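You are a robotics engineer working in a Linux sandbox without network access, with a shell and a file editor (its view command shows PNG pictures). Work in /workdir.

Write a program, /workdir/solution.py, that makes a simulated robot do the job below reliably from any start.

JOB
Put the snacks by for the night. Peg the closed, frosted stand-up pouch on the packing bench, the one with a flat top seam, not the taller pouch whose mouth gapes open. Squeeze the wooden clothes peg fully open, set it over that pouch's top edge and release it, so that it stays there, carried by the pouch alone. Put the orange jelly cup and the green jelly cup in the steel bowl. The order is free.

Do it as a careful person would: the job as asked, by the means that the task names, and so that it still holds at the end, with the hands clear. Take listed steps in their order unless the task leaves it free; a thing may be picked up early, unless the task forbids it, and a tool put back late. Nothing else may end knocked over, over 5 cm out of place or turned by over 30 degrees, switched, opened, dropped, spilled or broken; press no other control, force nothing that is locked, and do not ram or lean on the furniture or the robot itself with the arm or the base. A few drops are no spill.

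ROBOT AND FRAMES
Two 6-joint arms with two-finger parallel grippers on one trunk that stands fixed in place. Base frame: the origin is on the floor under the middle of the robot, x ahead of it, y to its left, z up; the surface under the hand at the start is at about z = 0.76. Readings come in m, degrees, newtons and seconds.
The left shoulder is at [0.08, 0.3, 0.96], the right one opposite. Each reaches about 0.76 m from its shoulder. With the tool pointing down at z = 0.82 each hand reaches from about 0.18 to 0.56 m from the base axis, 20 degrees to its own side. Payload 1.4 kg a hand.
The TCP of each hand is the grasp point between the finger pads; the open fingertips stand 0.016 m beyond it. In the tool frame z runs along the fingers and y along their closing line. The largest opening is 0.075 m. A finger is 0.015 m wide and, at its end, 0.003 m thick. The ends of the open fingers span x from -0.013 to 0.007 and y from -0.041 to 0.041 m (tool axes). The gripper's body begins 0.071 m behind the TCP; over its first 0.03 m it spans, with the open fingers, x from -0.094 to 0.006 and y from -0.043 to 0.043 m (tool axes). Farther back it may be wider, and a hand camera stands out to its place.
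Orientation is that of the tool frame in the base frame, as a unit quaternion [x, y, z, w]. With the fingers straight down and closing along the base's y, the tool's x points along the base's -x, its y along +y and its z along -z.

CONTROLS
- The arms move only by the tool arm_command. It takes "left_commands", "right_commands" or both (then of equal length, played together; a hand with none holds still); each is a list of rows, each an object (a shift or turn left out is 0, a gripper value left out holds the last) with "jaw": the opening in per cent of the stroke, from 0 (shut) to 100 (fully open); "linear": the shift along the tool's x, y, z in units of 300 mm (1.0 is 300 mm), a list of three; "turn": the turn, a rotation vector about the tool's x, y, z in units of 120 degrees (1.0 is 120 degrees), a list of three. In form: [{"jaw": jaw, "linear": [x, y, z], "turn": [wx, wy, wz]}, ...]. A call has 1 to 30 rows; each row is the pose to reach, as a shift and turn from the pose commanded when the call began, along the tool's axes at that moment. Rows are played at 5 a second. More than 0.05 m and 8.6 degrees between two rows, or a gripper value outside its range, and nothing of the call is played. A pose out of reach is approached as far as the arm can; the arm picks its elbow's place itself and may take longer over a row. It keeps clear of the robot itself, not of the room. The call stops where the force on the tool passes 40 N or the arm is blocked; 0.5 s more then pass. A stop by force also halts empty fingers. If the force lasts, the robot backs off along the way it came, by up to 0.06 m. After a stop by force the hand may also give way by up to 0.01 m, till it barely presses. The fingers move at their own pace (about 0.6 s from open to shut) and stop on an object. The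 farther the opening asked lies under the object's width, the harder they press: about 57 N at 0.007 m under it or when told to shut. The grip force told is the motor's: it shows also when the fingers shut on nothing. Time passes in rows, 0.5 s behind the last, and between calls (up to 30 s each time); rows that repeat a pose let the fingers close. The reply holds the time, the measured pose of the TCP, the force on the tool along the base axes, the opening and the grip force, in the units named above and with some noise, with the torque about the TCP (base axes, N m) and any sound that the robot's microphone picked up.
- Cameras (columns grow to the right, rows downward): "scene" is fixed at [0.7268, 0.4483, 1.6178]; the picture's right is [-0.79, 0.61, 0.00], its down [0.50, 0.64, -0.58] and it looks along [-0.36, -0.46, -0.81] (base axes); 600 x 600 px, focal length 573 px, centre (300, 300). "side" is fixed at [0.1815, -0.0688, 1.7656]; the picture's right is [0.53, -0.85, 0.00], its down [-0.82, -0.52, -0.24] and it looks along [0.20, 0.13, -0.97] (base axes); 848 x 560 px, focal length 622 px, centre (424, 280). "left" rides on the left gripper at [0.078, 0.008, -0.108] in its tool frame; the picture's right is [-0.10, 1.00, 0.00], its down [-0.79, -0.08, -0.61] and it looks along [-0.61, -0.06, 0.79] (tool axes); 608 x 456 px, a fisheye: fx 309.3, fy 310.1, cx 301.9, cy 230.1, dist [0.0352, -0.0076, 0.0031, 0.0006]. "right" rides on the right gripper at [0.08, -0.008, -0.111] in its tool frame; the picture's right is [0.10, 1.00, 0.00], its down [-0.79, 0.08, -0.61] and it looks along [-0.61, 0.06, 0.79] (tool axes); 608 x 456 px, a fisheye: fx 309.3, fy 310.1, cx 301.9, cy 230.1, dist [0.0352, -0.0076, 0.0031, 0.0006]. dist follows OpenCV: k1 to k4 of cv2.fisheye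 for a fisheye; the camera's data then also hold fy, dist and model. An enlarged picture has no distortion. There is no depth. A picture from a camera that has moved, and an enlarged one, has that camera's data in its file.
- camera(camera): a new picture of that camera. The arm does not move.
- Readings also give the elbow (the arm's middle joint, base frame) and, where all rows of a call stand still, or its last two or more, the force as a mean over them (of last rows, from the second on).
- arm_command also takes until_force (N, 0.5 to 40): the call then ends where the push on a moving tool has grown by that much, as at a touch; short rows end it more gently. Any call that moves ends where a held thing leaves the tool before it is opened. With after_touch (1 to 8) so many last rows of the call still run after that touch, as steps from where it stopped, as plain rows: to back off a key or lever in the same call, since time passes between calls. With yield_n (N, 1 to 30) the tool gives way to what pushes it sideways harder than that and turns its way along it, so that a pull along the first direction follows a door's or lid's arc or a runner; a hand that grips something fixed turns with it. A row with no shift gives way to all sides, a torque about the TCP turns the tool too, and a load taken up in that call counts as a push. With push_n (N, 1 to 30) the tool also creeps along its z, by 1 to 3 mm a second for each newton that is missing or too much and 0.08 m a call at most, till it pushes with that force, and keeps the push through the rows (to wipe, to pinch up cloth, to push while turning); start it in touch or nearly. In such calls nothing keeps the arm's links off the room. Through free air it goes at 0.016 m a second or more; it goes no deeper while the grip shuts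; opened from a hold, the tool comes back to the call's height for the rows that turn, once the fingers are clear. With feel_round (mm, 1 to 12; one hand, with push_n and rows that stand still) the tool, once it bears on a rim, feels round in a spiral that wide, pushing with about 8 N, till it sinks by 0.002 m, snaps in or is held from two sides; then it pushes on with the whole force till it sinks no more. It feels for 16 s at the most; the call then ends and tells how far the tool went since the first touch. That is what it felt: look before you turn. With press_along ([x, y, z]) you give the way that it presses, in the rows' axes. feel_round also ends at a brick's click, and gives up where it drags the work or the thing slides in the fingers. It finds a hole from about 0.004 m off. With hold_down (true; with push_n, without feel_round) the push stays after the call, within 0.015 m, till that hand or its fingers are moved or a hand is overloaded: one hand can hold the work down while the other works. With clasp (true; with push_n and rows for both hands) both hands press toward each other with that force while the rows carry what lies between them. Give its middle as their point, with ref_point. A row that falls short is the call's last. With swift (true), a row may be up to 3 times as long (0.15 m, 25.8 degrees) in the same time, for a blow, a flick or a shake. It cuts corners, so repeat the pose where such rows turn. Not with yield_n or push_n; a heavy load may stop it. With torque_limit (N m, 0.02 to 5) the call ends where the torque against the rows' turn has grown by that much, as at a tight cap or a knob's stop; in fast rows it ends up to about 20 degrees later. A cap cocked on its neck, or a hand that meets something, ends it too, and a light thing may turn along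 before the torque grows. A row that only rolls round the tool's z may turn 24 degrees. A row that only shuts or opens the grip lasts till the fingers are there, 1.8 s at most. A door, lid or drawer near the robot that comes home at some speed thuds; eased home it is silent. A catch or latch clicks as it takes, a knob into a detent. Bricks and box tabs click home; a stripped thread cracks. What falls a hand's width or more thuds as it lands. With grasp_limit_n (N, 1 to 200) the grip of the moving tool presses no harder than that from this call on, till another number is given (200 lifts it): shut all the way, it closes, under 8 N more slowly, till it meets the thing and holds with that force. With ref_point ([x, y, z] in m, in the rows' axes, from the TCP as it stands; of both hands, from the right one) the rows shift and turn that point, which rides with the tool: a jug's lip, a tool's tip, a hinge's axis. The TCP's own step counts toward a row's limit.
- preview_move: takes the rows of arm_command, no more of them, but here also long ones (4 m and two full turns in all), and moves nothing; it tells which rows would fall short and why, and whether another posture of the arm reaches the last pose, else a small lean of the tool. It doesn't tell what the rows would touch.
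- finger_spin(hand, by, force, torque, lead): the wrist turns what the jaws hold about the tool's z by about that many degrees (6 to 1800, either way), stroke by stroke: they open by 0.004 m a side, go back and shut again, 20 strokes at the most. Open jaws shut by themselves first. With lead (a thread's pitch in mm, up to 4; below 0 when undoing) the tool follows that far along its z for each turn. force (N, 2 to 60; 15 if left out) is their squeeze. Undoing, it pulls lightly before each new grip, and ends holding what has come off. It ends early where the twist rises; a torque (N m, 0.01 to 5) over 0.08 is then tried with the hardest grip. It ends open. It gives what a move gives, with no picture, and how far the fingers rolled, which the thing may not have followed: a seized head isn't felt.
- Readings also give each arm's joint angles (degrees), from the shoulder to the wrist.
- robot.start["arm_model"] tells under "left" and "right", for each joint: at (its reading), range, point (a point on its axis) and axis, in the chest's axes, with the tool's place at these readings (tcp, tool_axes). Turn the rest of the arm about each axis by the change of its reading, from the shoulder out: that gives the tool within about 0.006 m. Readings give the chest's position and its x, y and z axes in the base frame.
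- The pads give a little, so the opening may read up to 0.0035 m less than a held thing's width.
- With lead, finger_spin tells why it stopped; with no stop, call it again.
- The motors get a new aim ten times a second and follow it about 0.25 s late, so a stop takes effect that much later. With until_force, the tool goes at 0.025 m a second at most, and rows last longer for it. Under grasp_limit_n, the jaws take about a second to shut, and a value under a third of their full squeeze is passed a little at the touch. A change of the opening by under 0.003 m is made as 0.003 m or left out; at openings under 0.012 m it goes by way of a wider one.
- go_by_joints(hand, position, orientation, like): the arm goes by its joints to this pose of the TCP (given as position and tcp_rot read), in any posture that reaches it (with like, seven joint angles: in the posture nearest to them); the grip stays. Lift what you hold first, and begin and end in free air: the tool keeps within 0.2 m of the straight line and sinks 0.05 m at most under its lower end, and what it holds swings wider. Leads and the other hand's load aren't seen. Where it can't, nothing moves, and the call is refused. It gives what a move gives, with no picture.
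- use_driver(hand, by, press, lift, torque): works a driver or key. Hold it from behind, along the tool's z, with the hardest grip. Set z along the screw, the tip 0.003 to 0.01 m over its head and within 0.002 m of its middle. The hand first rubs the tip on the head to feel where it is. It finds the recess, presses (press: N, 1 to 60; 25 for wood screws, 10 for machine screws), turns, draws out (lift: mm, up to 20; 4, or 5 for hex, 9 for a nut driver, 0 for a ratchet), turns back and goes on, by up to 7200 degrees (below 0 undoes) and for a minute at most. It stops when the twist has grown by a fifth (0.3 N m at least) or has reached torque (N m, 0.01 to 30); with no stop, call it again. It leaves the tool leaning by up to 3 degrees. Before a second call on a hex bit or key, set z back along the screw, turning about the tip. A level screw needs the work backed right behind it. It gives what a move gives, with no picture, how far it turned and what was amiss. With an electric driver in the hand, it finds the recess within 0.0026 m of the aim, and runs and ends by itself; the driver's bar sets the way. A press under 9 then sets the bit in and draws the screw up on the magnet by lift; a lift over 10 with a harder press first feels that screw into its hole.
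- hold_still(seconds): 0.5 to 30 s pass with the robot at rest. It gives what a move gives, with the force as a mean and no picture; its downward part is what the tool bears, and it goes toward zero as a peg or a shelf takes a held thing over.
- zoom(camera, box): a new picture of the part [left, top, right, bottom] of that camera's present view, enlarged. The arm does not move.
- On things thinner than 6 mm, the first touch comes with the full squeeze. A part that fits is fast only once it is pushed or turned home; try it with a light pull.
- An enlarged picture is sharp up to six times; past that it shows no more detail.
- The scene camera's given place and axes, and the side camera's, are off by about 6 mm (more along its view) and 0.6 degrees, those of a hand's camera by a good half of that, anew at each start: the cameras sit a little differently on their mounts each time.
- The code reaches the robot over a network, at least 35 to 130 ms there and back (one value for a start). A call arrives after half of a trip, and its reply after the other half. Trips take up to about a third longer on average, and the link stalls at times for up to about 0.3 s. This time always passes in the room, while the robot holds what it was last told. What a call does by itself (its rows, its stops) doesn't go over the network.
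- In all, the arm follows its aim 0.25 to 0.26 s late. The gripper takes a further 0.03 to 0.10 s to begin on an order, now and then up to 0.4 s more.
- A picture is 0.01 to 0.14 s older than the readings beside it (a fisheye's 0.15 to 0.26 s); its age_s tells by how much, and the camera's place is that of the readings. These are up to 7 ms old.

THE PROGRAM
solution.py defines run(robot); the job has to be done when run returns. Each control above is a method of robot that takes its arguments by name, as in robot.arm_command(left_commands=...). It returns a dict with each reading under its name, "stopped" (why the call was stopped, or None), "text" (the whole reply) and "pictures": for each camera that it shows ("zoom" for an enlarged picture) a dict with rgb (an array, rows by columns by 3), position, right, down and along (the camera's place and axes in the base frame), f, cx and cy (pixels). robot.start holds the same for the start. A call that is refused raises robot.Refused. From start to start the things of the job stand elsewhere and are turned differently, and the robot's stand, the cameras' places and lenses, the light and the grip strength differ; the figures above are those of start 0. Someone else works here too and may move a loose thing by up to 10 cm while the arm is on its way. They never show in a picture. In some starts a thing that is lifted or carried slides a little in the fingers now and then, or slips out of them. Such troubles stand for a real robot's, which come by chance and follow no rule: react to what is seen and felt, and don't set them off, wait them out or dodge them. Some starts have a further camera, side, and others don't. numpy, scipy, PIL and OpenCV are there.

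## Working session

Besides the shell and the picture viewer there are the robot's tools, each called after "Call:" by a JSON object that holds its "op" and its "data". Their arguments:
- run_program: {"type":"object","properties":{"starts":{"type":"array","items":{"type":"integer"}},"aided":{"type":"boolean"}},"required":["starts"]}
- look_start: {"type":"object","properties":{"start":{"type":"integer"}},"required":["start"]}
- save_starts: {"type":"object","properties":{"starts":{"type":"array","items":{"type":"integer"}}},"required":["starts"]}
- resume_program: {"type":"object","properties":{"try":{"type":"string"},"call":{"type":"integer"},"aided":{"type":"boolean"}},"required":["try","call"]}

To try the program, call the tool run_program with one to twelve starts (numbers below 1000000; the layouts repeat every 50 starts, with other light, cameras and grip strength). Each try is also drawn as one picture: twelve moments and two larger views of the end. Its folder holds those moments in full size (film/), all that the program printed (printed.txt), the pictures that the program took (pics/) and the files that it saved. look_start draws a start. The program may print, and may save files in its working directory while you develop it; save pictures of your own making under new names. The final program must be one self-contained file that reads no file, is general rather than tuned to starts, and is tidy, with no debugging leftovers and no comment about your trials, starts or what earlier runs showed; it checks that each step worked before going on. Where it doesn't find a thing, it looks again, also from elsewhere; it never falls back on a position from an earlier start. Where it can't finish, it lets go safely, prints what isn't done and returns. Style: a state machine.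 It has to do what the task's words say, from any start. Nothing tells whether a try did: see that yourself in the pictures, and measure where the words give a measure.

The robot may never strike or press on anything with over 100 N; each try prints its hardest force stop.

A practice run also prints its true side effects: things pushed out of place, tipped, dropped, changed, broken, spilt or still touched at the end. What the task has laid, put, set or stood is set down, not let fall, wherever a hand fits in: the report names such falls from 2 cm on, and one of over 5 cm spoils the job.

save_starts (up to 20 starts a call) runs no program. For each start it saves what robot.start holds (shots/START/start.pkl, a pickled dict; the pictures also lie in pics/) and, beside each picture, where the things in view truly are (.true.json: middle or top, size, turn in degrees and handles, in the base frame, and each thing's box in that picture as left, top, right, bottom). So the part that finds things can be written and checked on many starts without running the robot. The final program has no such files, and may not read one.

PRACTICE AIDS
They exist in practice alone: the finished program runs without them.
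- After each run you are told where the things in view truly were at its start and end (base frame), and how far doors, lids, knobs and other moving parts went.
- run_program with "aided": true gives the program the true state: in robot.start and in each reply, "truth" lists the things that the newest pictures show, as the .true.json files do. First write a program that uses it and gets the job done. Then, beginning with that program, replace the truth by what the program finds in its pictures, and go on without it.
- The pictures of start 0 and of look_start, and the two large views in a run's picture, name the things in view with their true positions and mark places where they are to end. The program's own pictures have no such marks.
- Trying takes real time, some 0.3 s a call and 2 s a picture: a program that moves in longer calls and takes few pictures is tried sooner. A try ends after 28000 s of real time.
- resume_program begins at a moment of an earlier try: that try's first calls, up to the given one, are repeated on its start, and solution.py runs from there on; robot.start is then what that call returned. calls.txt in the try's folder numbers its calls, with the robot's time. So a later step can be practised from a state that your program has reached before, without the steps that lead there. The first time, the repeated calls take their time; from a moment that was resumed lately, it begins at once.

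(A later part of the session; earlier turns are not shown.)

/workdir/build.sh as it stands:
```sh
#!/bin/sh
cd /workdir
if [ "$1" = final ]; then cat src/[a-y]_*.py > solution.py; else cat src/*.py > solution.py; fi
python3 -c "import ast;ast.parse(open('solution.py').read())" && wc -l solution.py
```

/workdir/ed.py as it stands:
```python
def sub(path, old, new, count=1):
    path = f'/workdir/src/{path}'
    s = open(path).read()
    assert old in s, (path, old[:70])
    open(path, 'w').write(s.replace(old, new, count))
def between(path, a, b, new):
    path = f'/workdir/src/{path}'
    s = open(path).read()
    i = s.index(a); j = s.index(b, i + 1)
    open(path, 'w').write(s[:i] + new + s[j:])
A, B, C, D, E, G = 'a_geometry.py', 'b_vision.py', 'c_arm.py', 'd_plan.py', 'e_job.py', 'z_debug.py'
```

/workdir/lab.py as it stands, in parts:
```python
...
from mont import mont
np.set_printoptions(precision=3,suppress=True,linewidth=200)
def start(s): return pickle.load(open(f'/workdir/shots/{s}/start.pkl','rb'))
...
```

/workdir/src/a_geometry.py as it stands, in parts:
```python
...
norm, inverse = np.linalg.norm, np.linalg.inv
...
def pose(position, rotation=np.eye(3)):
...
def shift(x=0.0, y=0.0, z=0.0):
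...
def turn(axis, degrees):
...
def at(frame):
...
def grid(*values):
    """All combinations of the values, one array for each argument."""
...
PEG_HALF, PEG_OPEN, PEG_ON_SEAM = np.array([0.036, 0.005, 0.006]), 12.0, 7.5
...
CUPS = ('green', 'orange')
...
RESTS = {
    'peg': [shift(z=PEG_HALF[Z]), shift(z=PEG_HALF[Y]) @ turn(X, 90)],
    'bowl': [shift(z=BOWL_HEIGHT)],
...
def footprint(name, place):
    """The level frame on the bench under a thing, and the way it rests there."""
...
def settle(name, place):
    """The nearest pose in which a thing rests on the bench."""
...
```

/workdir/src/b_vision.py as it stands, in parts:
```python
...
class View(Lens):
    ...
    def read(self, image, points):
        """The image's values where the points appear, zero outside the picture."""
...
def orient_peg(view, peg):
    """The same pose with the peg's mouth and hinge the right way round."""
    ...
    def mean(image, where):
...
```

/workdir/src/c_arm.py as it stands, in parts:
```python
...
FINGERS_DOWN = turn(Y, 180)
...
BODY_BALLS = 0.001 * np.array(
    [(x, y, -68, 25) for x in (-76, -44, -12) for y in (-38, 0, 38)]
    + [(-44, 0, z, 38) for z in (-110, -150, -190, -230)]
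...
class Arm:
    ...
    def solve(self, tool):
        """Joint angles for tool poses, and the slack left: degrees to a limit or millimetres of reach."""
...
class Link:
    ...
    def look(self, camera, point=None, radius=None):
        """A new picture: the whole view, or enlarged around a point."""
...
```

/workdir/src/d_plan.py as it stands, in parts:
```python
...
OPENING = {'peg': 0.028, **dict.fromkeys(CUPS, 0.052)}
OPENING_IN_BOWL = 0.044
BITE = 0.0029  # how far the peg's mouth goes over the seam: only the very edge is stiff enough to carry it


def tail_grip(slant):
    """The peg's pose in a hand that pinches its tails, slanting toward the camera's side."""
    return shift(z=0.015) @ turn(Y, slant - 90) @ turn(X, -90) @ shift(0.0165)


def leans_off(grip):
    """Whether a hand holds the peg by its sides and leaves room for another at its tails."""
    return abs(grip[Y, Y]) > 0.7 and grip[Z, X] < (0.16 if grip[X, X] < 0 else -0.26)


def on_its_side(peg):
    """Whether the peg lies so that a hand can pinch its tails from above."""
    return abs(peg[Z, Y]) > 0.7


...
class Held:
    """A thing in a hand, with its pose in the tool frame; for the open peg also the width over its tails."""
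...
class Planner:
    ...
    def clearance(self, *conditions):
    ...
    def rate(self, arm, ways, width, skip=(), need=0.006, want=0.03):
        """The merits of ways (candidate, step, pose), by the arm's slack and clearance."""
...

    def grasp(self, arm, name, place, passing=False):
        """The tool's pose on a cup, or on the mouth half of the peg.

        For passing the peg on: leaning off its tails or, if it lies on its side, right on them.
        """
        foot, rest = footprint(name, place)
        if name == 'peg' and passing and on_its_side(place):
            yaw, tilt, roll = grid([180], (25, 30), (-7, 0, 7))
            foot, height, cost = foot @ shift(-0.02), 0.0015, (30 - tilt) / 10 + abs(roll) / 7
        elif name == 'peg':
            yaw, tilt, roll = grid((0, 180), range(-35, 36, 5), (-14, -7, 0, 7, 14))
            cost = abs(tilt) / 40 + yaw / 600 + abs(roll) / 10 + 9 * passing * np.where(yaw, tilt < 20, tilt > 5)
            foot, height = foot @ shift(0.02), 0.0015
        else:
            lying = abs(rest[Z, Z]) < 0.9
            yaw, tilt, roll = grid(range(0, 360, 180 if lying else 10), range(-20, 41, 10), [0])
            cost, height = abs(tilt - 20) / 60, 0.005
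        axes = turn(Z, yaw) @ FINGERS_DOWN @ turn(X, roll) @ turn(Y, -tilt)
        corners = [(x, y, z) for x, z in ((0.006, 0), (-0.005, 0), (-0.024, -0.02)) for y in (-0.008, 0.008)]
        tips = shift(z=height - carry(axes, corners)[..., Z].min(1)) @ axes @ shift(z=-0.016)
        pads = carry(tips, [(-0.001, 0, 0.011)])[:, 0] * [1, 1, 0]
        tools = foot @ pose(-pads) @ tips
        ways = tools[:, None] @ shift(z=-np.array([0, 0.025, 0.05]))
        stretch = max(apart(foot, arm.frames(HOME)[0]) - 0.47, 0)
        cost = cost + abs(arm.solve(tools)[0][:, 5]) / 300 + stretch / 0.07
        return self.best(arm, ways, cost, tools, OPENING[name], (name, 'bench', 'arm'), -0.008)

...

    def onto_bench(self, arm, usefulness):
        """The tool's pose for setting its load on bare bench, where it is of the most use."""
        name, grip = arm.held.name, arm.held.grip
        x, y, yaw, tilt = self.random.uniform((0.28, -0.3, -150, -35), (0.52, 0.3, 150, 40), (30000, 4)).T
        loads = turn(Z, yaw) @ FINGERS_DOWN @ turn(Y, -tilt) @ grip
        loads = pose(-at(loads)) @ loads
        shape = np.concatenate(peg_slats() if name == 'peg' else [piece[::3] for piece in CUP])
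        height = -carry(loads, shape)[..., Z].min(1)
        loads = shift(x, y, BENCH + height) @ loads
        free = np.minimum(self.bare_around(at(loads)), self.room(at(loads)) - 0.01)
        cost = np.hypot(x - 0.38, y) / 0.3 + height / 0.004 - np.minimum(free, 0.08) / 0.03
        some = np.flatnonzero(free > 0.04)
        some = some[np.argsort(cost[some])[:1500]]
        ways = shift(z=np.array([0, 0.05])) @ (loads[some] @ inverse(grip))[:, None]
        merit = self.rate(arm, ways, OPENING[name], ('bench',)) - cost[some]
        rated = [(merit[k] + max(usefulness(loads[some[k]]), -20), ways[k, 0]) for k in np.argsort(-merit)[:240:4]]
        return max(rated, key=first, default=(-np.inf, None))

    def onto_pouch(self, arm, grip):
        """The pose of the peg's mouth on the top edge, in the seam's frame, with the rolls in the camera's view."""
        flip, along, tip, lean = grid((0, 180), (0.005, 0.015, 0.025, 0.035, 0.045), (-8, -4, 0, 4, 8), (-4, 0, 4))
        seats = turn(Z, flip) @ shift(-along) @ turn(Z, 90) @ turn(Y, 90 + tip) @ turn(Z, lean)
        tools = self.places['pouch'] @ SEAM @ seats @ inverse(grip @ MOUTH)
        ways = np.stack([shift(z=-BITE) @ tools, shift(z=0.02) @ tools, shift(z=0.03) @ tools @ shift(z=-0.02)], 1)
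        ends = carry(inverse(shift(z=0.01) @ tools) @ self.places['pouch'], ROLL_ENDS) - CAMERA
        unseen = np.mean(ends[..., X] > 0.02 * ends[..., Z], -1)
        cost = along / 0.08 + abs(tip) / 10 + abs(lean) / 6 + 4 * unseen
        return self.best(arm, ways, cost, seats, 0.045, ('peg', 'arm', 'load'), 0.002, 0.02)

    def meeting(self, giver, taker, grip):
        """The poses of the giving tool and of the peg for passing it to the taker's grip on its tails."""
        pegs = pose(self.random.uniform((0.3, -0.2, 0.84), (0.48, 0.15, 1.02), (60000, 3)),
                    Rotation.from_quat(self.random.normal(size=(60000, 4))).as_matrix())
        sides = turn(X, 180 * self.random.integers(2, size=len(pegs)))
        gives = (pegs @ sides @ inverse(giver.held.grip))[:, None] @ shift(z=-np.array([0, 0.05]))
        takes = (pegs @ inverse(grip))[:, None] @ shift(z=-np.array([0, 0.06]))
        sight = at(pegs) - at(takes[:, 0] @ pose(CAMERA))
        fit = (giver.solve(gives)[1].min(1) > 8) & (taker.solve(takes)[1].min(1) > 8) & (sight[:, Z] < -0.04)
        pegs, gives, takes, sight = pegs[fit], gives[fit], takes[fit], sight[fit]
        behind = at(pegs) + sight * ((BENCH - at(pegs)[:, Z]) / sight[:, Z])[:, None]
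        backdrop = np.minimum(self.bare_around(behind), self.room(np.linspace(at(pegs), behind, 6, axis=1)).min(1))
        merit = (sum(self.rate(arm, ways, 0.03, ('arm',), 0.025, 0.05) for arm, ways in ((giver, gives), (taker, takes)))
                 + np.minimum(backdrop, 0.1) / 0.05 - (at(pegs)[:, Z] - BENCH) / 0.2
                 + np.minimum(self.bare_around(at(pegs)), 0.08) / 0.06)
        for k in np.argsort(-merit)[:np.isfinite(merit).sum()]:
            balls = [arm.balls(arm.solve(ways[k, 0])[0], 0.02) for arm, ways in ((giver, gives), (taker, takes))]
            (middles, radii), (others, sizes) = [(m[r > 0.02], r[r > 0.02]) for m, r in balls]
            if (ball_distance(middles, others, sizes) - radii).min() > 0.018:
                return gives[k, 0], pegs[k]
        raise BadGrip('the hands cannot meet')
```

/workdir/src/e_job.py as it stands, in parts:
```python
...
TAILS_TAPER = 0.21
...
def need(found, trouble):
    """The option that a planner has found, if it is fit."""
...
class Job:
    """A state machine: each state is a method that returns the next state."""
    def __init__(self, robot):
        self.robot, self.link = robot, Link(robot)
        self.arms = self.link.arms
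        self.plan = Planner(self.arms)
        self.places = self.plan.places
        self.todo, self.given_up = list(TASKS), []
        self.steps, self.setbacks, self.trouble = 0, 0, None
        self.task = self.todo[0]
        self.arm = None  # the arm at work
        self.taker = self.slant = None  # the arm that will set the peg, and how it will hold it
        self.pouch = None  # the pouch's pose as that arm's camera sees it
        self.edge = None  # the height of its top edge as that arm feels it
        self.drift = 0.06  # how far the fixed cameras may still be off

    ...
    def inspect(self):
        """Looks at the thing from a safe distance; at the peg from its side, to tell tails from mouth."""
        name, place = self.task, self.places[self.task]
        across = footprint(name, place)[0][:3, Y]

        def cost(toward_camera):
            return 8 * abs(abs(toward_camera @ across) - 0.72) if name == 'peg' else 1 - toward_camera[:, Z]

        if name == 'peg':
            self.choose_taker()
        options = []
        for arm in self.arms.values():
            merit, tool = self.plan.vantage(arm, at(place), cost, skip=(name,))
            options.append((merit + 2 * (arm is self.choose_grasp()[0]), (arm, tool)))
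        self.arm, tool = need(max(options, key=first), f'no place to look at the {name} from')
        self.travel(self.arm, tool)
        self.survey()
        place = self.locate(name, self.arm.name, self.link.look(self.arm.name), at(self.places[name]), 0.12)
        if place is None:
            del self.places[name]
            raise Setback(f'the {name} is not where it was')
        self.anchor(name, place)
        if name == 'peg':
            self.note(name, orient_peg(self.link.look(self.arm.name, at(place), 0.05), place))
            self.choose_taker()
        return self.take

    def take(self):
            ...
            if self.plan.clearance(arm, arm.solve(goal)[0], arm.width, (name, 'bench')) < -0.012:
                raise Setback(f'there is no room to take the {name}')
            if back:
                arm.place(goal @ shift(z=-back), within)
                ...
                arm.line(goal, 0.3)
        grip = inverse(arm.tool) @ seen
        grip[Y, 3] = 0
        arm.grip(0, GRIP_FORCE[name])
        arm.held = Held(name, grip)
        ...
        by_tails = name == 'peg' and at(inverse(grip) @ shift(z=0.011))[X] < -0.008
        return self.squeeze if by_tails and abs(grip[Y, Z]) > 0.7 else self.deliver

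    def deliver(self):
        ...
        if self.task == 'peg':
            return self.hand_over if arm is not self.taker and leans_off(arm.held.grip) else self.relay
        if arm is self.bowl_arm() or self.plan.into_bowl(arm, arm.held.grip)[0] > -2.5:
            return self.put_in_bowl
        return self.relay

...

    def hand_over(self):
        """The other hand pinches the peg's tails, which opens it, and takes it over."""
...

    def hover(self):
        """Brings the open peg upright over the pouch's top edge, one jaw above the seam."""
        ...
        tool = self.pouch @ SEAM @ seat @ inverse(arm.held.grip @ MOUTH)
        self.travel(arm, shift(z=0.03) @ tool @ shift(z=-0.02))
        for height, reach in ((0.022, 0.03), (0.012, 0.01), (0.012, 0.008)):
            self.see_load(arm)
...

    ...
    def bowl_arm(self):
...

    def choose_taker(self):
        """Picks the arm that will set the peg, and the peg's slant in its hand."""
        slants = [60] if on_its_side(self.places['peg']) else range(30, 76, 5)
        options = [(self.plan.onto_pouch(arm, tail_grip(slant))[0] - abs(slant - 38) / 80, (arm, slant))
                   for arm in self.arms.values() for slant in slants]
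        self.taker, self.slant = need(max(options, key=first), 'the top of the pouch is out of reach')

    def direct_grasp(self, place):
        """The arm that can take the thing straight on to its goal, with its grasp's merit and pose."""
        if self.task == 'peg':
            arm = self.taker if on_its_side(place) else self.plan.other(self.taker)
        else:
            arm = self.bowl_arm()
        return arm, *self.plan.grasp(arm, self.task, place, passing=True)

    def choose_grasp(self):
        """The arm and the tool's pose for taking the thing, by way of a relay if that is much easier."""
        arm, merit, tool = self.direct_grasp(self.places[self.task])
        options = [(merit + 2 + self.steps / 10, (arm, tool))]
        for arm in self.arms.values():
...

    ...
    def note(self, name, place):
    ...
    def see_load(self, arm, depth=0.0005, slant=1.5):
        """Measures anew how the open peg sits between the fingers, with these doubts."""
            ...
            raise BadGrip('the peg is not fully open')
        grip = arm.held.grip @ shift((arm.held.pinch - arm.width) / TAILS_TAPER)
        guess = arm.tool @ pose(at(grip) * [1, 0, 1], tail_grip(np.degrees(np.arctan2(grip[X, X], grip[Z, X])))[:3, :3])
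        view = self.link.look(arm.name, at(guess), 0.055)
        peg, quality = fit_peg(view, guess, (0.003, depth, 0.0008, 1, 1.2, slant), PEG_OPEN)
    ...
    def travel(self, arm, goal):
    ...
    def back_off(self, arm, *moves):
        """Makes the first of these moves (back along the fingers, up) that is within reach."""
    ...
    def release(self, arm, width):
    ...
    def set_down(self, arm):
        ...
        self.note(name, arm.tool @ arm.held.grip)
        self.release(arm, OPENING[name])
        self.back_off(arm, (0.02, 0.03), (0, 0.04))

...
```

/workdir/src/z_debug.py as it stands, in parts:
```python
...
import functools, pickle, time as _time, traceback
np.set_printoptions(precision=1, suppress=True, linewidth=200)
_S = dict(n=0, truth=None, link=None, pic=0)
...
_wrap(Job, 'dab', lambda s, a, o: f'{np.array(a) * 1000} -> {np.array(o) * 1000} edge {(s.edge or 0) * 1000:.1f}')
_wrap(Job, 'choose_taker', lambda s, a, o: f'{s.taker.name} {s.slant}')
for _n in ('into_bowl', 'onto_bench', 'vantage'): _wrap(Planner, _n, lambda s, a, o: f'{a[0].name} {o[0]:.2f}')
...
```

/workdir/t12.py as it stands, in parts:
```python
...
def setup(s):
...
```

View /workdir/v/m.jpg

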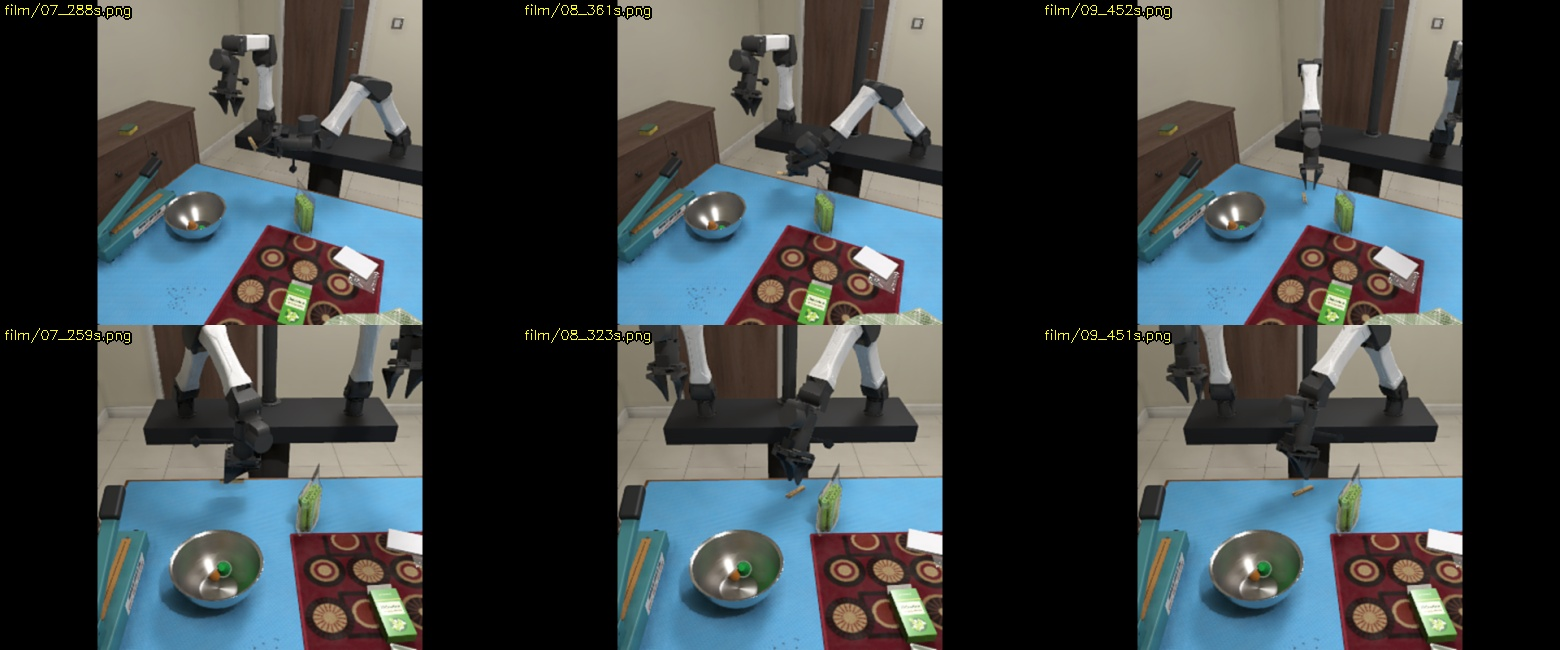

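View /workdir/v/m2.jpg

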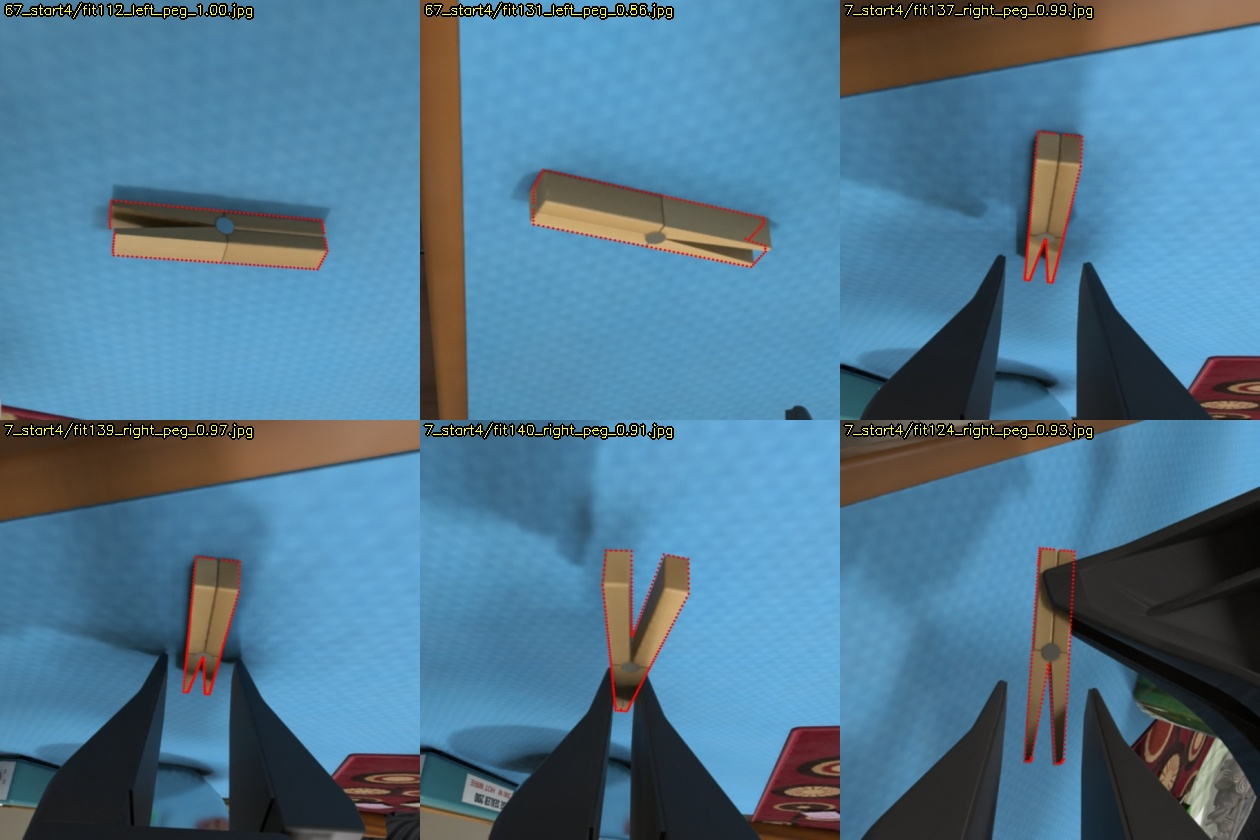

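```bash
cd /workdir && cp -r src src_old2 && cat > p1.py <<'EOF'
from ed import *
sub(C, "[(x, y, -68, 25) for x in (-76, -44, -12) for y in (-38, 0, 38)]", "[(x, y, -84, 21) for x in (-78, -44, -10) for y in (-25, 0, 25)]")
between(D, "def leans_off", "def on_its_side", "")
sub(D, "BITE = 0.0029", "SLANT = 60  # between the fingers and the peg that they have pinched on the bench\nTIPPED = 56  # the peg, rolled that far onto an edge, falls on its side\nBITE = 0.0029")
between(D, "    def grasp(", "        axes = turn(Z, yaw) @ FINGERS_DOWN @ turn(X, roll)", '''    def grasp(self, arm, name, place, by_tails=False):
        """The tool's pose on a cup, on the upper half of the peg or, if that lies on its side, on its tails."""
        foot, rest = footprint(name, place)
        if by_tails:
            yaw, tilt, roll = grid([180], (SLANT - 90, SLANT - 85), (-7, 0, 7))
            foot, height, cost = foot @ shift(-0.0205), 0.0, (tilt + 90 - SLANT) / 3 + abs(roll) / 5
        elif name == 'peg':
            yaw, tilt, roll = grid((0, 180), range(-30, 31, 5), (-14, -7, 0, 7, 14))
            cost = abs(tilt) / 30 + abs(roll) / 10
            foot, height = (foot @ shift(0.02), 0.0015) if on_its_side(place) else (foot @ shift(0.006), 0.006)
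        else:
            lying = abs(rest[Z, Z]) < 0.9
            yaw, tilt, roll = grid(range(0, 360, 180 if lying else 10), range(-20, 41, 10), [0])
            cost, height = abs(tilt - 20) / 60, 0.005
''')
between(D, "    def onto_bench(", "        shape = np.concatenate", '''    def onto_bench(self, arm, usefulness):
        """The tool's pose for setting its load on bare bench, where it is of the most use.

        A peg that is held by its sides is set on an edge, so that it tips over.
        """
        name, grip = arm.held.name, arm.held.grip
        x, y, yaw, tilt = self.random.uniform((0.28, -0.3, -180, -35), (0.52, 0.3, 180, 40), (30000, 4)).T
        if name == 'peg' and abs(grip[Y, Y]) > 0.7:
            loads = turn(Z, yaw) @ turn(X, np.sign(tilt) * TIPPED) @ turn(X, 180 * (grip[Z, Z] > 0))
        else:
            loads = turn(Z, yaw) @ FINGERS_DOWN @ turn(Y, -tilt) @ pose(-at(grip)) @ grip
''')
sub(D, """        ways = shift(z=np.array([0, 0.05])) @ (loads[some] @ inverse(grip))[:, None]
        merit = self.rate(arm, ways, OPENING[name], ('bench',)) - cost[some]""",
"""        ways = shift(z=np.array([0, 0.05])) @ (loads[some] @ inverse(grip))[:, None]
        merit = self.rate(arm, ways, arm.width + 0.01, ('bench',), 0.002) - cost[some]""")
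sub(D, "some = some[np.argsort(cost[some])[:1500]]", "some = some[arm.solve(loads[some] @ inverse(grip))[1] > 3]\n        some = some[np.argsort(cost[some])[:1500]]")
s = open('src/' + D).read(); i = s.index("    def meeting("); open('src/' + D, 'w').write(s[:i].rstrip() + '\n\n\n')
sub(D, "ways = np.stack([shift(z=-BITE) @ tools, shift(z=0.02) @ tools, shift(z=0.03) @ tools @ shift(z=-0.02)], 1)",
 "ways = np.stack([shift(z=-BITE) @ tools, shift(z=0.02) @ tools, shift(z=0.01) @ tools @ shift(z=-0.05)], 1)")
sub(D, "unseen = np.mean(ends[..., X] > 0.02 * ends[..., Z], -1)", "unseen = np.mean(ends[..., X] > 0.05 * ends[..., Z], -1)")

sub(E, "        self.taker = self.slant = None  # the arm that will set the peg, and how it will hold it", "        self.taker = None  # the arm that will set the peg")
sub(E, "        return self.squeeze if by_tails and abs(grip[Y, Z]) > 0.7 else self.deliver", """        if by_tails and abs(grip[Y, Z]) > 0.7:
            arm.held.pinch = arm.width
            self.see_load(arm, 0.002, 4)
        return self.deliver""")
sub(E, "            return self.hand_over if arm is not self.taker and leans_off(arm.held.grip) else self.relay", "            return self.relay")
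between(E, "    def hand_over(", "    def hover(", "")
sub(E, "self.travel(arm, shift(z=0.03) @ tool @ shift(z=-0.02))\n        for height, reach in ((0.022, 0.03), (0.012, 0.01), (0.012, 0.008)):",
 "self.travel(arm, shift(z=0.01) @ tool @ shift(z=-0.05))\n        for height, reach in ((0.018, 0.03), (0.012, 0.01), (0.012, 0.008)):")
between(E, "    def choose_taker(", "    def choose_grasp(", '''    def choose_taker(self):
        """Picks the arm that will set the peg."""
        options = [(self.plan.onto_pouch(arm, tail_grip(SLANT))[0], arm) for arm in self.arms.values()]
        self.taker = need(max(options, key=first), 'the top of the pouch is out of reach')

    def direct_grasp(self, place):
        """The arm that can take the thing straight on to its goal, with its grasp's merit and pose."""
        if self.task in CUPS:
            return self.bowl_arm(), *self.plan.grasp(self.bowl_arm(), self.task, place)
        found = self.plan.grasp(self.taker, 'peg', place, by_tails=True) if on_its_side(place) else (-np.inf, None)
        return self.taker, *found

''')
sub(E, """place, orient""" if False else """            self.note(name, orient_peg(self.link.look(self.arm.name, at(place), 0.05), place))
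            self.choose_taker()
""", """            self.note(name, orient_peg(self.link.look(self.arm.name, at(place), 0.05), place))
""")
sub(E, """        self.release(arm, OPENING[name])
        self.back_off(arm, (0.02, 0.03), (0, 0.04))""", """        self.release(arm, arm.width + 0.011)
        self.back_off(arm, (0.03, -0.012))
        self.back_off(arm, (0.01, 0.03), (0, 0.04))""")
sub(G, "f'{s.taker.name} {s.slant}'", "f'{s.taker.name}'")
EOF
python3 p1.py && ./build.sh && cat > t17.py <<'EOF'
from t12 import *
class R: Refused = KeyError
def wide(a, w): a.link.readings[a.name + '_width'] = w
for s in map(int, sys.argv[1:]):
    L, P = setup(s); t0 = time.time()
    J = Job.__new__(Job); J.plan, J.places, J.arms, J.steps = P, P.places, L.arms, 3
    o = f'{s:2}'
    for c in CUPS: del P.places[c]
    J.task = 'peg'; J.choose_taker(); o += f' {J.taker.name}'
    for k in range(4):
        a, t = J.choose_grasp()
        if t is None: o += ' NONE'; break
        g = inverse(t) @ P.places['peg']; a.held = Held('peg', g); wide(a, 0.009); gm = J.direct_grasp(P.places['peg'])[1]; del P.places['peg']
        if at(inverse(g) @ shift(z=0.011))[X] < -0.008:
            m, seat = P.onto_pouch(a, g)
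            o += f' pinch {gm:.1f} grip {at(g) * 1000} pouch {m:.1f}' + (f' along {at(seat)[0] * 1000:.0f} tip {seat[Y, X] * 57:.0f}/{seat[X, X] * 57:.0f}' if seat is not None else ''); break
        m, t = P.onto_bench(a, lambda p: J.direct_grasp(p)[1])
        if t is None: o += ' NOWHERE'; break
        P.places['peg'] = settle('peg', t @ g); q, sl = a.solve(t)
        o += f' tip({a.name[0]} {m:.1f} at {at(P.places["peg"])[:2] * 1000} sl {sl:.0f} cl {P.clearance(a, q, 0.02, ("bench", "peg")) * 1000:.0f} tz {t[2, 2]:.2f})'; a.held = None
    print(o, round(time.time() - t0, 1))
EOF
python3 - <<'EOF'
import re
s=open('/workdir/lab.py').read().replace('precision=3','precision=1'); open('/workdir/lab.py','w').write(s)
EOF
python3 t17.py $(seq 0 19)
```

```text
1630 solution.py
 0 left tip(l -3.2 at [360.   -6.1] sl 25 cl 5 tz -0.56) tip(r -3.3 at [372.9 -14. ] sl 28 cl 5 tz -0.48) tip(l -3.4 at [367.3 -14.8] sl 25 cl 3 tz -0.55) tip(l -6.1 at [399.    0.9] sl 42 cl 3 tz -0.55) 2.0
 1 left tip(l -3.5 at [404.7  53. ] sl 26 cl 5 tz -0.56) tip(l -3.6 at [403.2  70.8] sl 24 cl 6 tz -0.56) tip(l -3.5 at [405.9  77.3] sl 20 cl 7 tz -0.55) tip(l -3.6 at [436.4  60. ] sl 32 cl 3 tz -0.55) 1.9
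 2 left tip(l -3.6 at [347.3  30.8] sl 16 cl 5 tz -0.56) tip(r -3.0 at [363.1  10.4] sl 30 cl 5 tz -0.48) pinch -2.1 grip [16.1 -0.  22.4] pouch -1.6 along 45 tip -0/-0 1.1
 3 left tip(l -3.0 at [378.4  11.9] sl 27 cl 5 tz -0.56) tip(r -2.9 at [363.4   4. ] sl 26 cl 7 tz -0.55) pinch -2.1 grip [16.1  0.  22.4] pouch -1.6 along -45 tip 0/0 1.0
 4 right tip(r -3.8 at [ 412.8 -113.2] sl 19 cl 5 tz -0.48) tip(r -3.4 at [ 422.3 -107.7] sl 21 cl 5 tz -0.56) tip(r -3.5 at [ 434.5 -118.3] sl 21 cl 5 tz -0.56) tip(r -3.4 at [ 441.7 -104. ] sl 24 cl 5 tz -0.56) 2.2
 5 left tip(l -3.5 at [410.4   1.3] sl 28 cl 5 tz -0.48) tip(r -3.3 at [418.5 -44.2] sl 24 cl 6 tz -0.56) pinch -2.3 grip [16.1  0.  22.4] pouch -1.6 along 45 tip -0/-0 1.2
 6 left tip(r -2.9 at [374.8  19.7] sl 31 cl 7 tz -0.54) tip(r -3.3 at [368.3  61.4] sl 33 cl 5 tz -0.56) pinch -2.2 grip [16.1  0.  22.4] pouch -1.6 along -45 tip 0/0 1.0
 7 right tip(l -inf at [ 370.1 -154.2] sl 41 cl -29 tz -0.53) tip(r -3.6 at [ 366.5 -178.7] sl 30 cl 22 tz -1.00) pinch -2.1 grip [16.1  0.  22.4] pouch -1.6 along -45 tip 0/0 1.2
 8 left tip(r -3.2 at [379.9 -18. ] sl 32 cl 5 tz -0.56) pinch -2.2 grip [16.1  0.  22.4] pouch -1.6 along 45 tip -0/-0 0.5
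 9 left tip(r -21.3 at [371.8  13.1] sl 19 cl 5 tz -0.48) tip(l -2.9 at [473.3 299.4] sl 37 cl 17 tz -1.00) pinch -2.1 grip [16.1  0.  22.4] pouch -1.6 along -45 tip 0/0 1.2
10 left tip(r -3.3 at [354.  -64.8] sl 35 cl 6 tz -0.51) pinch -2.2 grip [16.1  0.  22.4] pouch -1.6 along -45 tip 0/0 0.6
11 left tip(l -inf at [405.8  -5.4] sl 30 cl -61 tz -0.53) tip(r -3.0 at [ 402.3 -107. ] sl 46 cl 23 tz -1.00) tip(r -3.3 at [ 411.4 -123.2] sl 38 cl 22 tz -1.00) tip(r -2.5 at [424.1 -84.4] sl 42 cl 24 tz -1.00) 2.2
12 left tip(r -3.4 at [414.3 -50.8] sl 28 cl 5 tz -0.48) tip(l -3.7 at [370.   -9.3] sl 26 cl 5 tz -0.56) tip(r -3.2 at [380.7 -32.4] sl 32 cl 5 tz -0.48) pinch -2.2 grip [16.1 -0.  22.4] pouch -1.6 along -45 tip 0/0 1.9
13 left tip(l -5.2 at [419.5 -27.2] sl 29 cl 6 tz -0.56) tip(r -3.3 at [444.2 -17.3] sl 30 cl 6 tz -0.53) pinch -2.3 grip [16.1  0.  22.4] pouch -1.6 along -45 tip 0/0 1.2
14 left tip(r -4.2 at [444.4   6.9] sl 30 cl 5 tz -0.56) pinch -3.1 grip [16.1  0.  22.4] pouch -1.6 along 45 tip -0/-0 0.6
15 left tip(r -3.1 at [383.7   7.3] sl 33 cl 5 tz -0.56) pinch -2.2 grip [16.1  0.  22.4] pouch -2.0 along 45 tip -4/-0 0.5
16 left tip(l -3.0 at [375.9   4.2] sl 26 cl 7 tz -0.54) tip(r -3.1 at [370.2  19. ] sl 32 cl 5 tz -0.56) pinch -2.2 grip [16.1 -0.  22.4] pouch -1.6 along -45 tip 0/0 1.2
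17 right tip(r -2.8 at [355.1  11.2] sl 25 cl 10 tz -0.66) tip(l -3.1 at [376.3  16.2] sl 32 cl 5 tz -0.56) tip(l -3.1 at [399.1 -15.5] sl 32 cl 5 tz -0.56) tip(l -3.0 at [372.2  -1.7] sl 31 cl 5 tz -0.56) 1.9
18 right tip(l -5.9 at [388.2 -10.8] sl 33 cl 7 tz -0.55) tip(l -2.8 at [370.7 -22. ] sl 35 cl 18 tz -1.00) pinch -2.2 grip [16.1  0.  22.4] pouch -1.6 along -45 tip 0/0 0.9
19 left tip(l -21.2 at [363.3  37.9] sl 30 cl 5 tz -0.48) tip(l -3.7 at [365.9 239.1] sl 23 cl 24 tz -1.00) pinch -2.1 grip [16.1  0.  22.4] pouch -2.4 along 45 tip -8/-0 1.0
```

```bash
cd /workdir && cat > p1.py <<'EOF'
from ed import *
sub(D, """range(-30, 31, 5), (-14, -7, 0, 7, 14))
            cost = abs(tilt) / 30 + abs(roll) / 10""", """range(-20, 31, 5), (-14, -7, 0, 7, 14))
            cost = (tilt / 15 - 0.6) ** 2 + abs(roll) / 10""")
sub(D, "np.argsort(-merit)[:240:4]]", "np.argsort(-merit)[:600:6]]")
between(D, "def tail_grip(", "def on_its_side", '''def between_pads(grip):
    """The nearest pose in the tool frame in which two of the peg's faces lie flat on the pads."""
    axis = grip[:3, abs(grip[Y, :3]).argmax()]
    turned = Rotation.from_rotvec(np.cross(axis, [0, np.sign(axis[Y]), 0])).as_matrix()
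    return pose(at(grip) * [1, 0, 1], turned @ grip[:3, :3])


''')
sub(D, "BITE = 0.0029", "TAIL_GRIP = shift(0.016, 0, 0.022) @ turn(Y, SLANT - 90) @ turn(X, -90)  # its pose in that hand\nBITE = 0.0029")
sub(E, "tail_grip(SLANT)", "TAIL_GRIP")
sub(E, """        grip = arm.held.grip @ shift((arm.held.pinch - arm.width) / TAILS_TAPER)
        guess = arm.tool @ pose(at(grip) * [1, 0, 1], tail_grip(np.degrees(np.arctan2(grip[X, X], grip[Z, X])))[:3, :3])
""", """        guess = arm.tool @ between_pads(arm.held.grip @ shift((arm.held.pinch - arm.width) / TAILS_TAPER))
""")
sub(E, """        grip = inverse(arm.tool) @ seen
        grip[Y, 3] = 0
""", """        grip = between_pads(inverse(arm.tool) @ seen) if name == 'peg' else inverse(arm.tool) @ seen
        grip[Y, 3] = 0
""")
sub(E, "options = [(merit + 2 + self.steps / 10, (arm, tool))]", "options = [(merit + 2 + 2 * (self.task == 'peg') + self.steps / 10, (arm, tool))]")
EOF
python3 p1.py && ./build.sh && python3 t17.py $(seq 0 19)
```

```text
1632 solution.py
 0 left tip(l -4.6 at [359.9 -25.2] sl 27 cl 6 tz -0.56) tip(r -3.2 at [372.9 -14.4] sl 32 cl 6 tz -0.53) pinch -2.2 grip [16.1  0.  22.4] pouch -1.6 along -45 tip 0/0 0.9
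 1 left tip(r -6.1 at [ 398.9 -147. ] sl 31 cl 7 tz -0.55) pinch -4.3 grip [16.1  0.  22.4] pouch -1.6 along -45 tip 0/0 0.4
 2 left tip(l -5.3 at [346.8  17.7] sl 18 cl 7 tz -0.55) tip(r -2.9 at [373.7   2.8] sl 30 cl 6 tz -0.53) tip(r -3.0 at [359.9  13.4] sl 30 cl 6 tz -0.53) pinch -2.1 grip [16.1  0.  22.4] pouch -1.6 along 45 tip -0/-0 1.3
 3 left tip(l -3.0 at [407.8  -9.8] sl 33 cl 7 tz -0.55) tip(r -2.9 at [373.7   2.8] sl 31 cl 7 tz -0.54) tip(r -2.9 at [356.9   6.5] sl 32 cl 7 tz -0.55) tip(r -2.9 at [372.3  -2.2] sl 31 cl 7 tz -0.55) 1.6
 4 right tip(l -3.6 at [ 413.2 -113. ] sl 30 cl 2 tz -0.44) tip(r -4.3 at [ 452.8 -136. ] sl 20 cl 6 tz -0.56) tip(r -3.3 at [ 425.9 -114.6] sl 19 cl 7 tz -0.54) pinch -2.2 grip [16.1 -0.  22.4] pouch -1.6 along 45 tip -0/-0 1.5
 5 left tip(l -3.0 at [410.4   1.3] sl 28 cl 6 tz -0.53) tip(r -3.1 at [404.8  21. ] sl 21 cl 7 tz -0.55) pinch -2.2 grip [16.1  0.  22.4] pouch -1.6 along 45 tip -0/-0 1.1
 6 left tip(r -2.9 at [374.8  19.7] sl 31 cl 7 tz -0.54) tip(r -3.0 at [372.6  28.8] sl 31 cl 7 tz -0.55) tip(r -2.9 at [395.1   6.8] sl 27 cl 7 tz -0.55) tip(r -3.0 at [395.9  33.6] sl 31 cl 7 tz -0.55) 1.9
 7 right tip(r -8.9 at [343.   -1.1] sl 24 cl 11 tz -0.62) tip(l -3.8 at [347.  30.] sl 30 cl 7 tz -0.55) tip(r -3.7 at [365.8  14.1] sl 29 cl 7 tz -0.55) tip(l -3.8 at [352.5  11.1] sl 30 cl 7 tz -0.55) 2.3
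 8 left tip(r -3.0 at [378.4  11.9] sl 29 cl 7 tz -0.55) tip(r -2.9 at [373.7   2.8] sl 31 cl 7 tz -0.55) tip(r -2.9 at [362.7  -2.5] sl 28 cl 7 tz -0.55) pinch -2.1 grip [16.1  0.  22.4] pouch -1.6 along 45 tip -0/-0 2.1
 9 left tip(r -7.4 at [ 362.7 -150.3] sl 32 cl 7 tz -0.54) tip(r -7.4 at [ 351.5 -124.9] sl 59 cl 22 tz -0.99) tip(r -6.7 at [ 392.1 -150.9] sl 57 cl 22 tz -0.99) tip(r -6.8 at [ 346.5 -125.5] sl 38 cl 25 tz -0.88) 2.6
10 left tip(r -3.4 at [342.9 -59. ] sl 30 cl 6 tz -0.53) pinch -2.1 grip [16.1  0.  22.4] pouch -1.6 along -45 tip 0/0 0.6
11 left tip(r -3.1 at [411.6  33.1] sl 20 cl 6 tz -0.53) pinch -2.1 grip [16.1  0.  22.4] pouch -1.6 along -45 tip 0/0 0.5
12 left tip(r -3.1 at [379.5 -35.4] sl 29 cl 6 tz -0.51) tip(r -3.3 at [376.9 -27.5] sl 37 cl 6 tz -0.53) pinch -2.2 grip [16.1  0.  22.4] pouch -1.6 along -45 tip 0/0 1.1
13 left tip(l -3.8 at [429.6 236.3] sl 21 cl 7 tz -0.55) pinch -2.2 grip [16.1 -0.  22.4] pouch -1.6 along -45 tip 0/0 0.6
14 left tip(r -3.0 at [422.1  20.9] sl 30 cl 7 tz -0.55) tip(r -3.3 at [416.9  83.6] sl 28 cl 7 tz -0.55) tip(l -5.1 at [413.7  23.2] sl 23 cl 7 tz -0.55) tip(r -3.3 at [427.9  -8.1] sl 31 cl 7 tz -0.55) 2.6
15 left tip(l -5.0 at [378.4  11.9] sl 24 cl 7 tz -0.55) tip(r -2.9 at [373.7   2.8] sl 31 cl 7 tz -0.55) tip(r -2.9 at [395.1   6.8] sl 27 cl 7 tz -0.55) tip(r -2.9 at [372.3  -2.2] sl 31 cl 7 tz -0.55) 3.1
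16 left tip(l -3.0 at [377.9 -14.3] sl 27 cl 7 tz -0.54) tip(r -2.9 at [373.7   2.8] sl 31 cl 7 tz -0.55) tip(r -3.0 at [334.9   3.1] sl 30 cl 7 tz -0.55) tip(r -3.0 at [375.9  -1.2] sl 33 cl 7 tz -0.55) 2.3
17 right tip(r -5.0 at [385.   18.5] sl 22 cl 12 tz -0.65) tip(l -3.0 at [387.9  -2.9] sl 37 cl 7 tz -0.55) tip(l -3.1 at [414.7 -19.6] sl 40 cl 7 tz -0.55) tip(l -2.9 at [372.2  -1.7] sl 32 cl 7 tz -0.55) 2.5
18 right tip(l -7.1 at [ 470.9 -242.7] sl 26 cl 7 tz -0.55) tip(r -7.7 at [ 411.9 -263.1] sl 36 cl 22 tz -0.99) pinch -2.1 grip [16.1  0.  22.4] pouch -1.6 along -45 tip 0/0 1.3
19 left tip(l -8.4 at [434.4  77.3] sl 23 cl 6 tz -0.53) tip(l -3.5 at [394.9 233.5] sl 17 cl 12 tz -0.63) pinch -2.2 grip [16.1 -0.  22.4] pouch -2.4 along 45 tip -8/-0 1.3
```

```bash
cd /workdir && cat > p1.py <<'EOF'
from ed import *
sub(A, "'peg': [shift(z=PEG_HALF[Z]), shift(z=PEG_HALF[Y]) @ turn(X, 90)],", "'peg': [shift(z=PEG_HALF[Y if roll % 180 else Z]) @ turn(X, roll) for roll in range(0, 360, 90)],")
EOF
python3 p1.py && ./build.sh && python3 t17.py $(seq 0 19)
```

```text
1632 solution.py
 0 left tip(l -4.6 at [359.9 -25.2] sl 27 cl 6 tz -0.56) pinch -2.4 grip [16.1  0.  22.4] pouch -3.3 along 5 tip -0/-0 0.7
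 1 left tip(r -6.1 at [ 398.9 -147. ] sl 31 cl 7 tz -0.55) pinch -4.3 grip [16.1  0.  22.4] pouch -1.6 along -45 tip 0/0 0.5
 2 left tip(l -5.3 at [346.8  17.7] sl 18 cl 7 tz -0.55) pinch -2.1 grip [16.1  0.  22.4] pouch -3.8 along -5 tip 0/0 0.6
 3 left tip(l -3.0 at [407.8  -9.8] sl 33 cl 7 tz -0.55) pinch -2.2 grip [16.1  0.  22.4] pouch -3.3 along 5 tip -0/-0 0.6
 4 right tip(l -3.6 at [ 413.2 -113. ] sl 30 cl 2 tz -0.44) pinch -2.2 grip [16.1  0.  22.4] pouch -3.8 along -5 tip 0/0 0.6
 5 left tip(l -3.0 at [410.4   1.3] sl 28 cl 6 tz -0.53) pinch -2.2 grip [16.1  0.  22.4] pouch -3.8 along -5 tip 0/0 0.5
 6 left tip(r -2.9 at [374.8  19.7] sl 31 cl 7 tz -0.54) pinch -2.1 grip [16.1  0.  22.4] pouch -3.3 along 5 tip -0/-0 0.4
 7 right tip(r -8.9 at [343.   -1.1] sl 24 cl 11 tz -0.62) pinch -2.7 grip [16.1  0.  22.4] pouch -3.3 along 5 tip -0/-0 0.5
 8 left tip(r -3.0 at [378.4  11.9] sl 29 cl 7 tz -0.55) pinch -2.1 grip [16.1  0.  22.4] pouch -3.8 along -5 tip 0/0 0.4
 9 left tip(r -7.4 at [ 362.7 -150.3] sl 32 cl 7 tz -0.54) tip(r -7.4 at [ 351.5 -124.9] sl 59 cl 22 tz -0.99) tip(r -6.7 at [ 392.1 -150.9] sl 57 cl 22 tz -0.99) tip(r -6.8 at [ 346.5 -125.5] sl 38 cl 25 tz -0.88) 1.5
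10 left tip(r -3.4 at [342.9 -59. ] sl 30 cl 6 tz -0.53) pinch -2.1 grip [16.1  0.  22.4] pouch -1.6 along -45 tip 0/0 0.4
11 left tip(r -3.1 at [411.6  33.1] sl 20 cl 6 tz -0.53) pinch -2.1 grip [16.1  0.  22.4] pouch -1.6 along -45 tip 0/0 0.4
12 left tip(r -3.1 at [379.5 -35.4] sl 29 cl 6 tz -0.51) pinch -2.2 grip [16.1  0.  22.4] pouch -3.3 along 5 tip -0/-0 0.4
13 left tip(l -3.8 at [429.6 236.3] sl 21 cl 7 tz -0.55) pinch -2.2 grip [16.1 -0.  22.4] pouch -1.6 along -45 tip 0/0 0.4
14 left tip(r -3.0 at [422.1  20.9] sl 30 cl 7 tz -0.55) pinch -2.2 grip [16.1  0.  22.4] pouch -3.8 along -5 tip 0/0 0.5
15 left tip(l -5.0 at [378.4  11.9] sl 24 cl 7 tz -0.55) pinch -2.1 grip [16.1  0.  22.4] pouch -4.0 along -5 tip -4/-0 0.4
16 left tip(l -3.0 at [377.9 -14.3] sl 27 cl 7 tz -0.54) pinch -2.2 grip [16.1 -0.  22.4] pouch -3.3 along 5 tip -0/-0 0.4
17 right tip(r -5.0 at [385.   18.5] sl 22 cl 12 tz -0.65) pinch -2.2 grip [16.1 -0.  22.4] pouch -3.3 along 5 tip -0/-0 0.4
18 right tip(l -7.1 at [ 470.9 -242.7] sl 26 cl 7 tz -0.55) tip(r -7.7 at [ 411.9 -263.1] sl 36 cl 22 tz -0.99) pinch -2.1 grip [16.1  0.  22.4] pouch -1.6 along -45 tip 0/0 0.9
19 left tip(l -8.4 at [434.4  77.3] sl 23 cl 6 tz -0.53) pinch -3.0 grip [16.1  0.  22.4] pouch -4.0 along -5 tip -4/-0 0.4
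```

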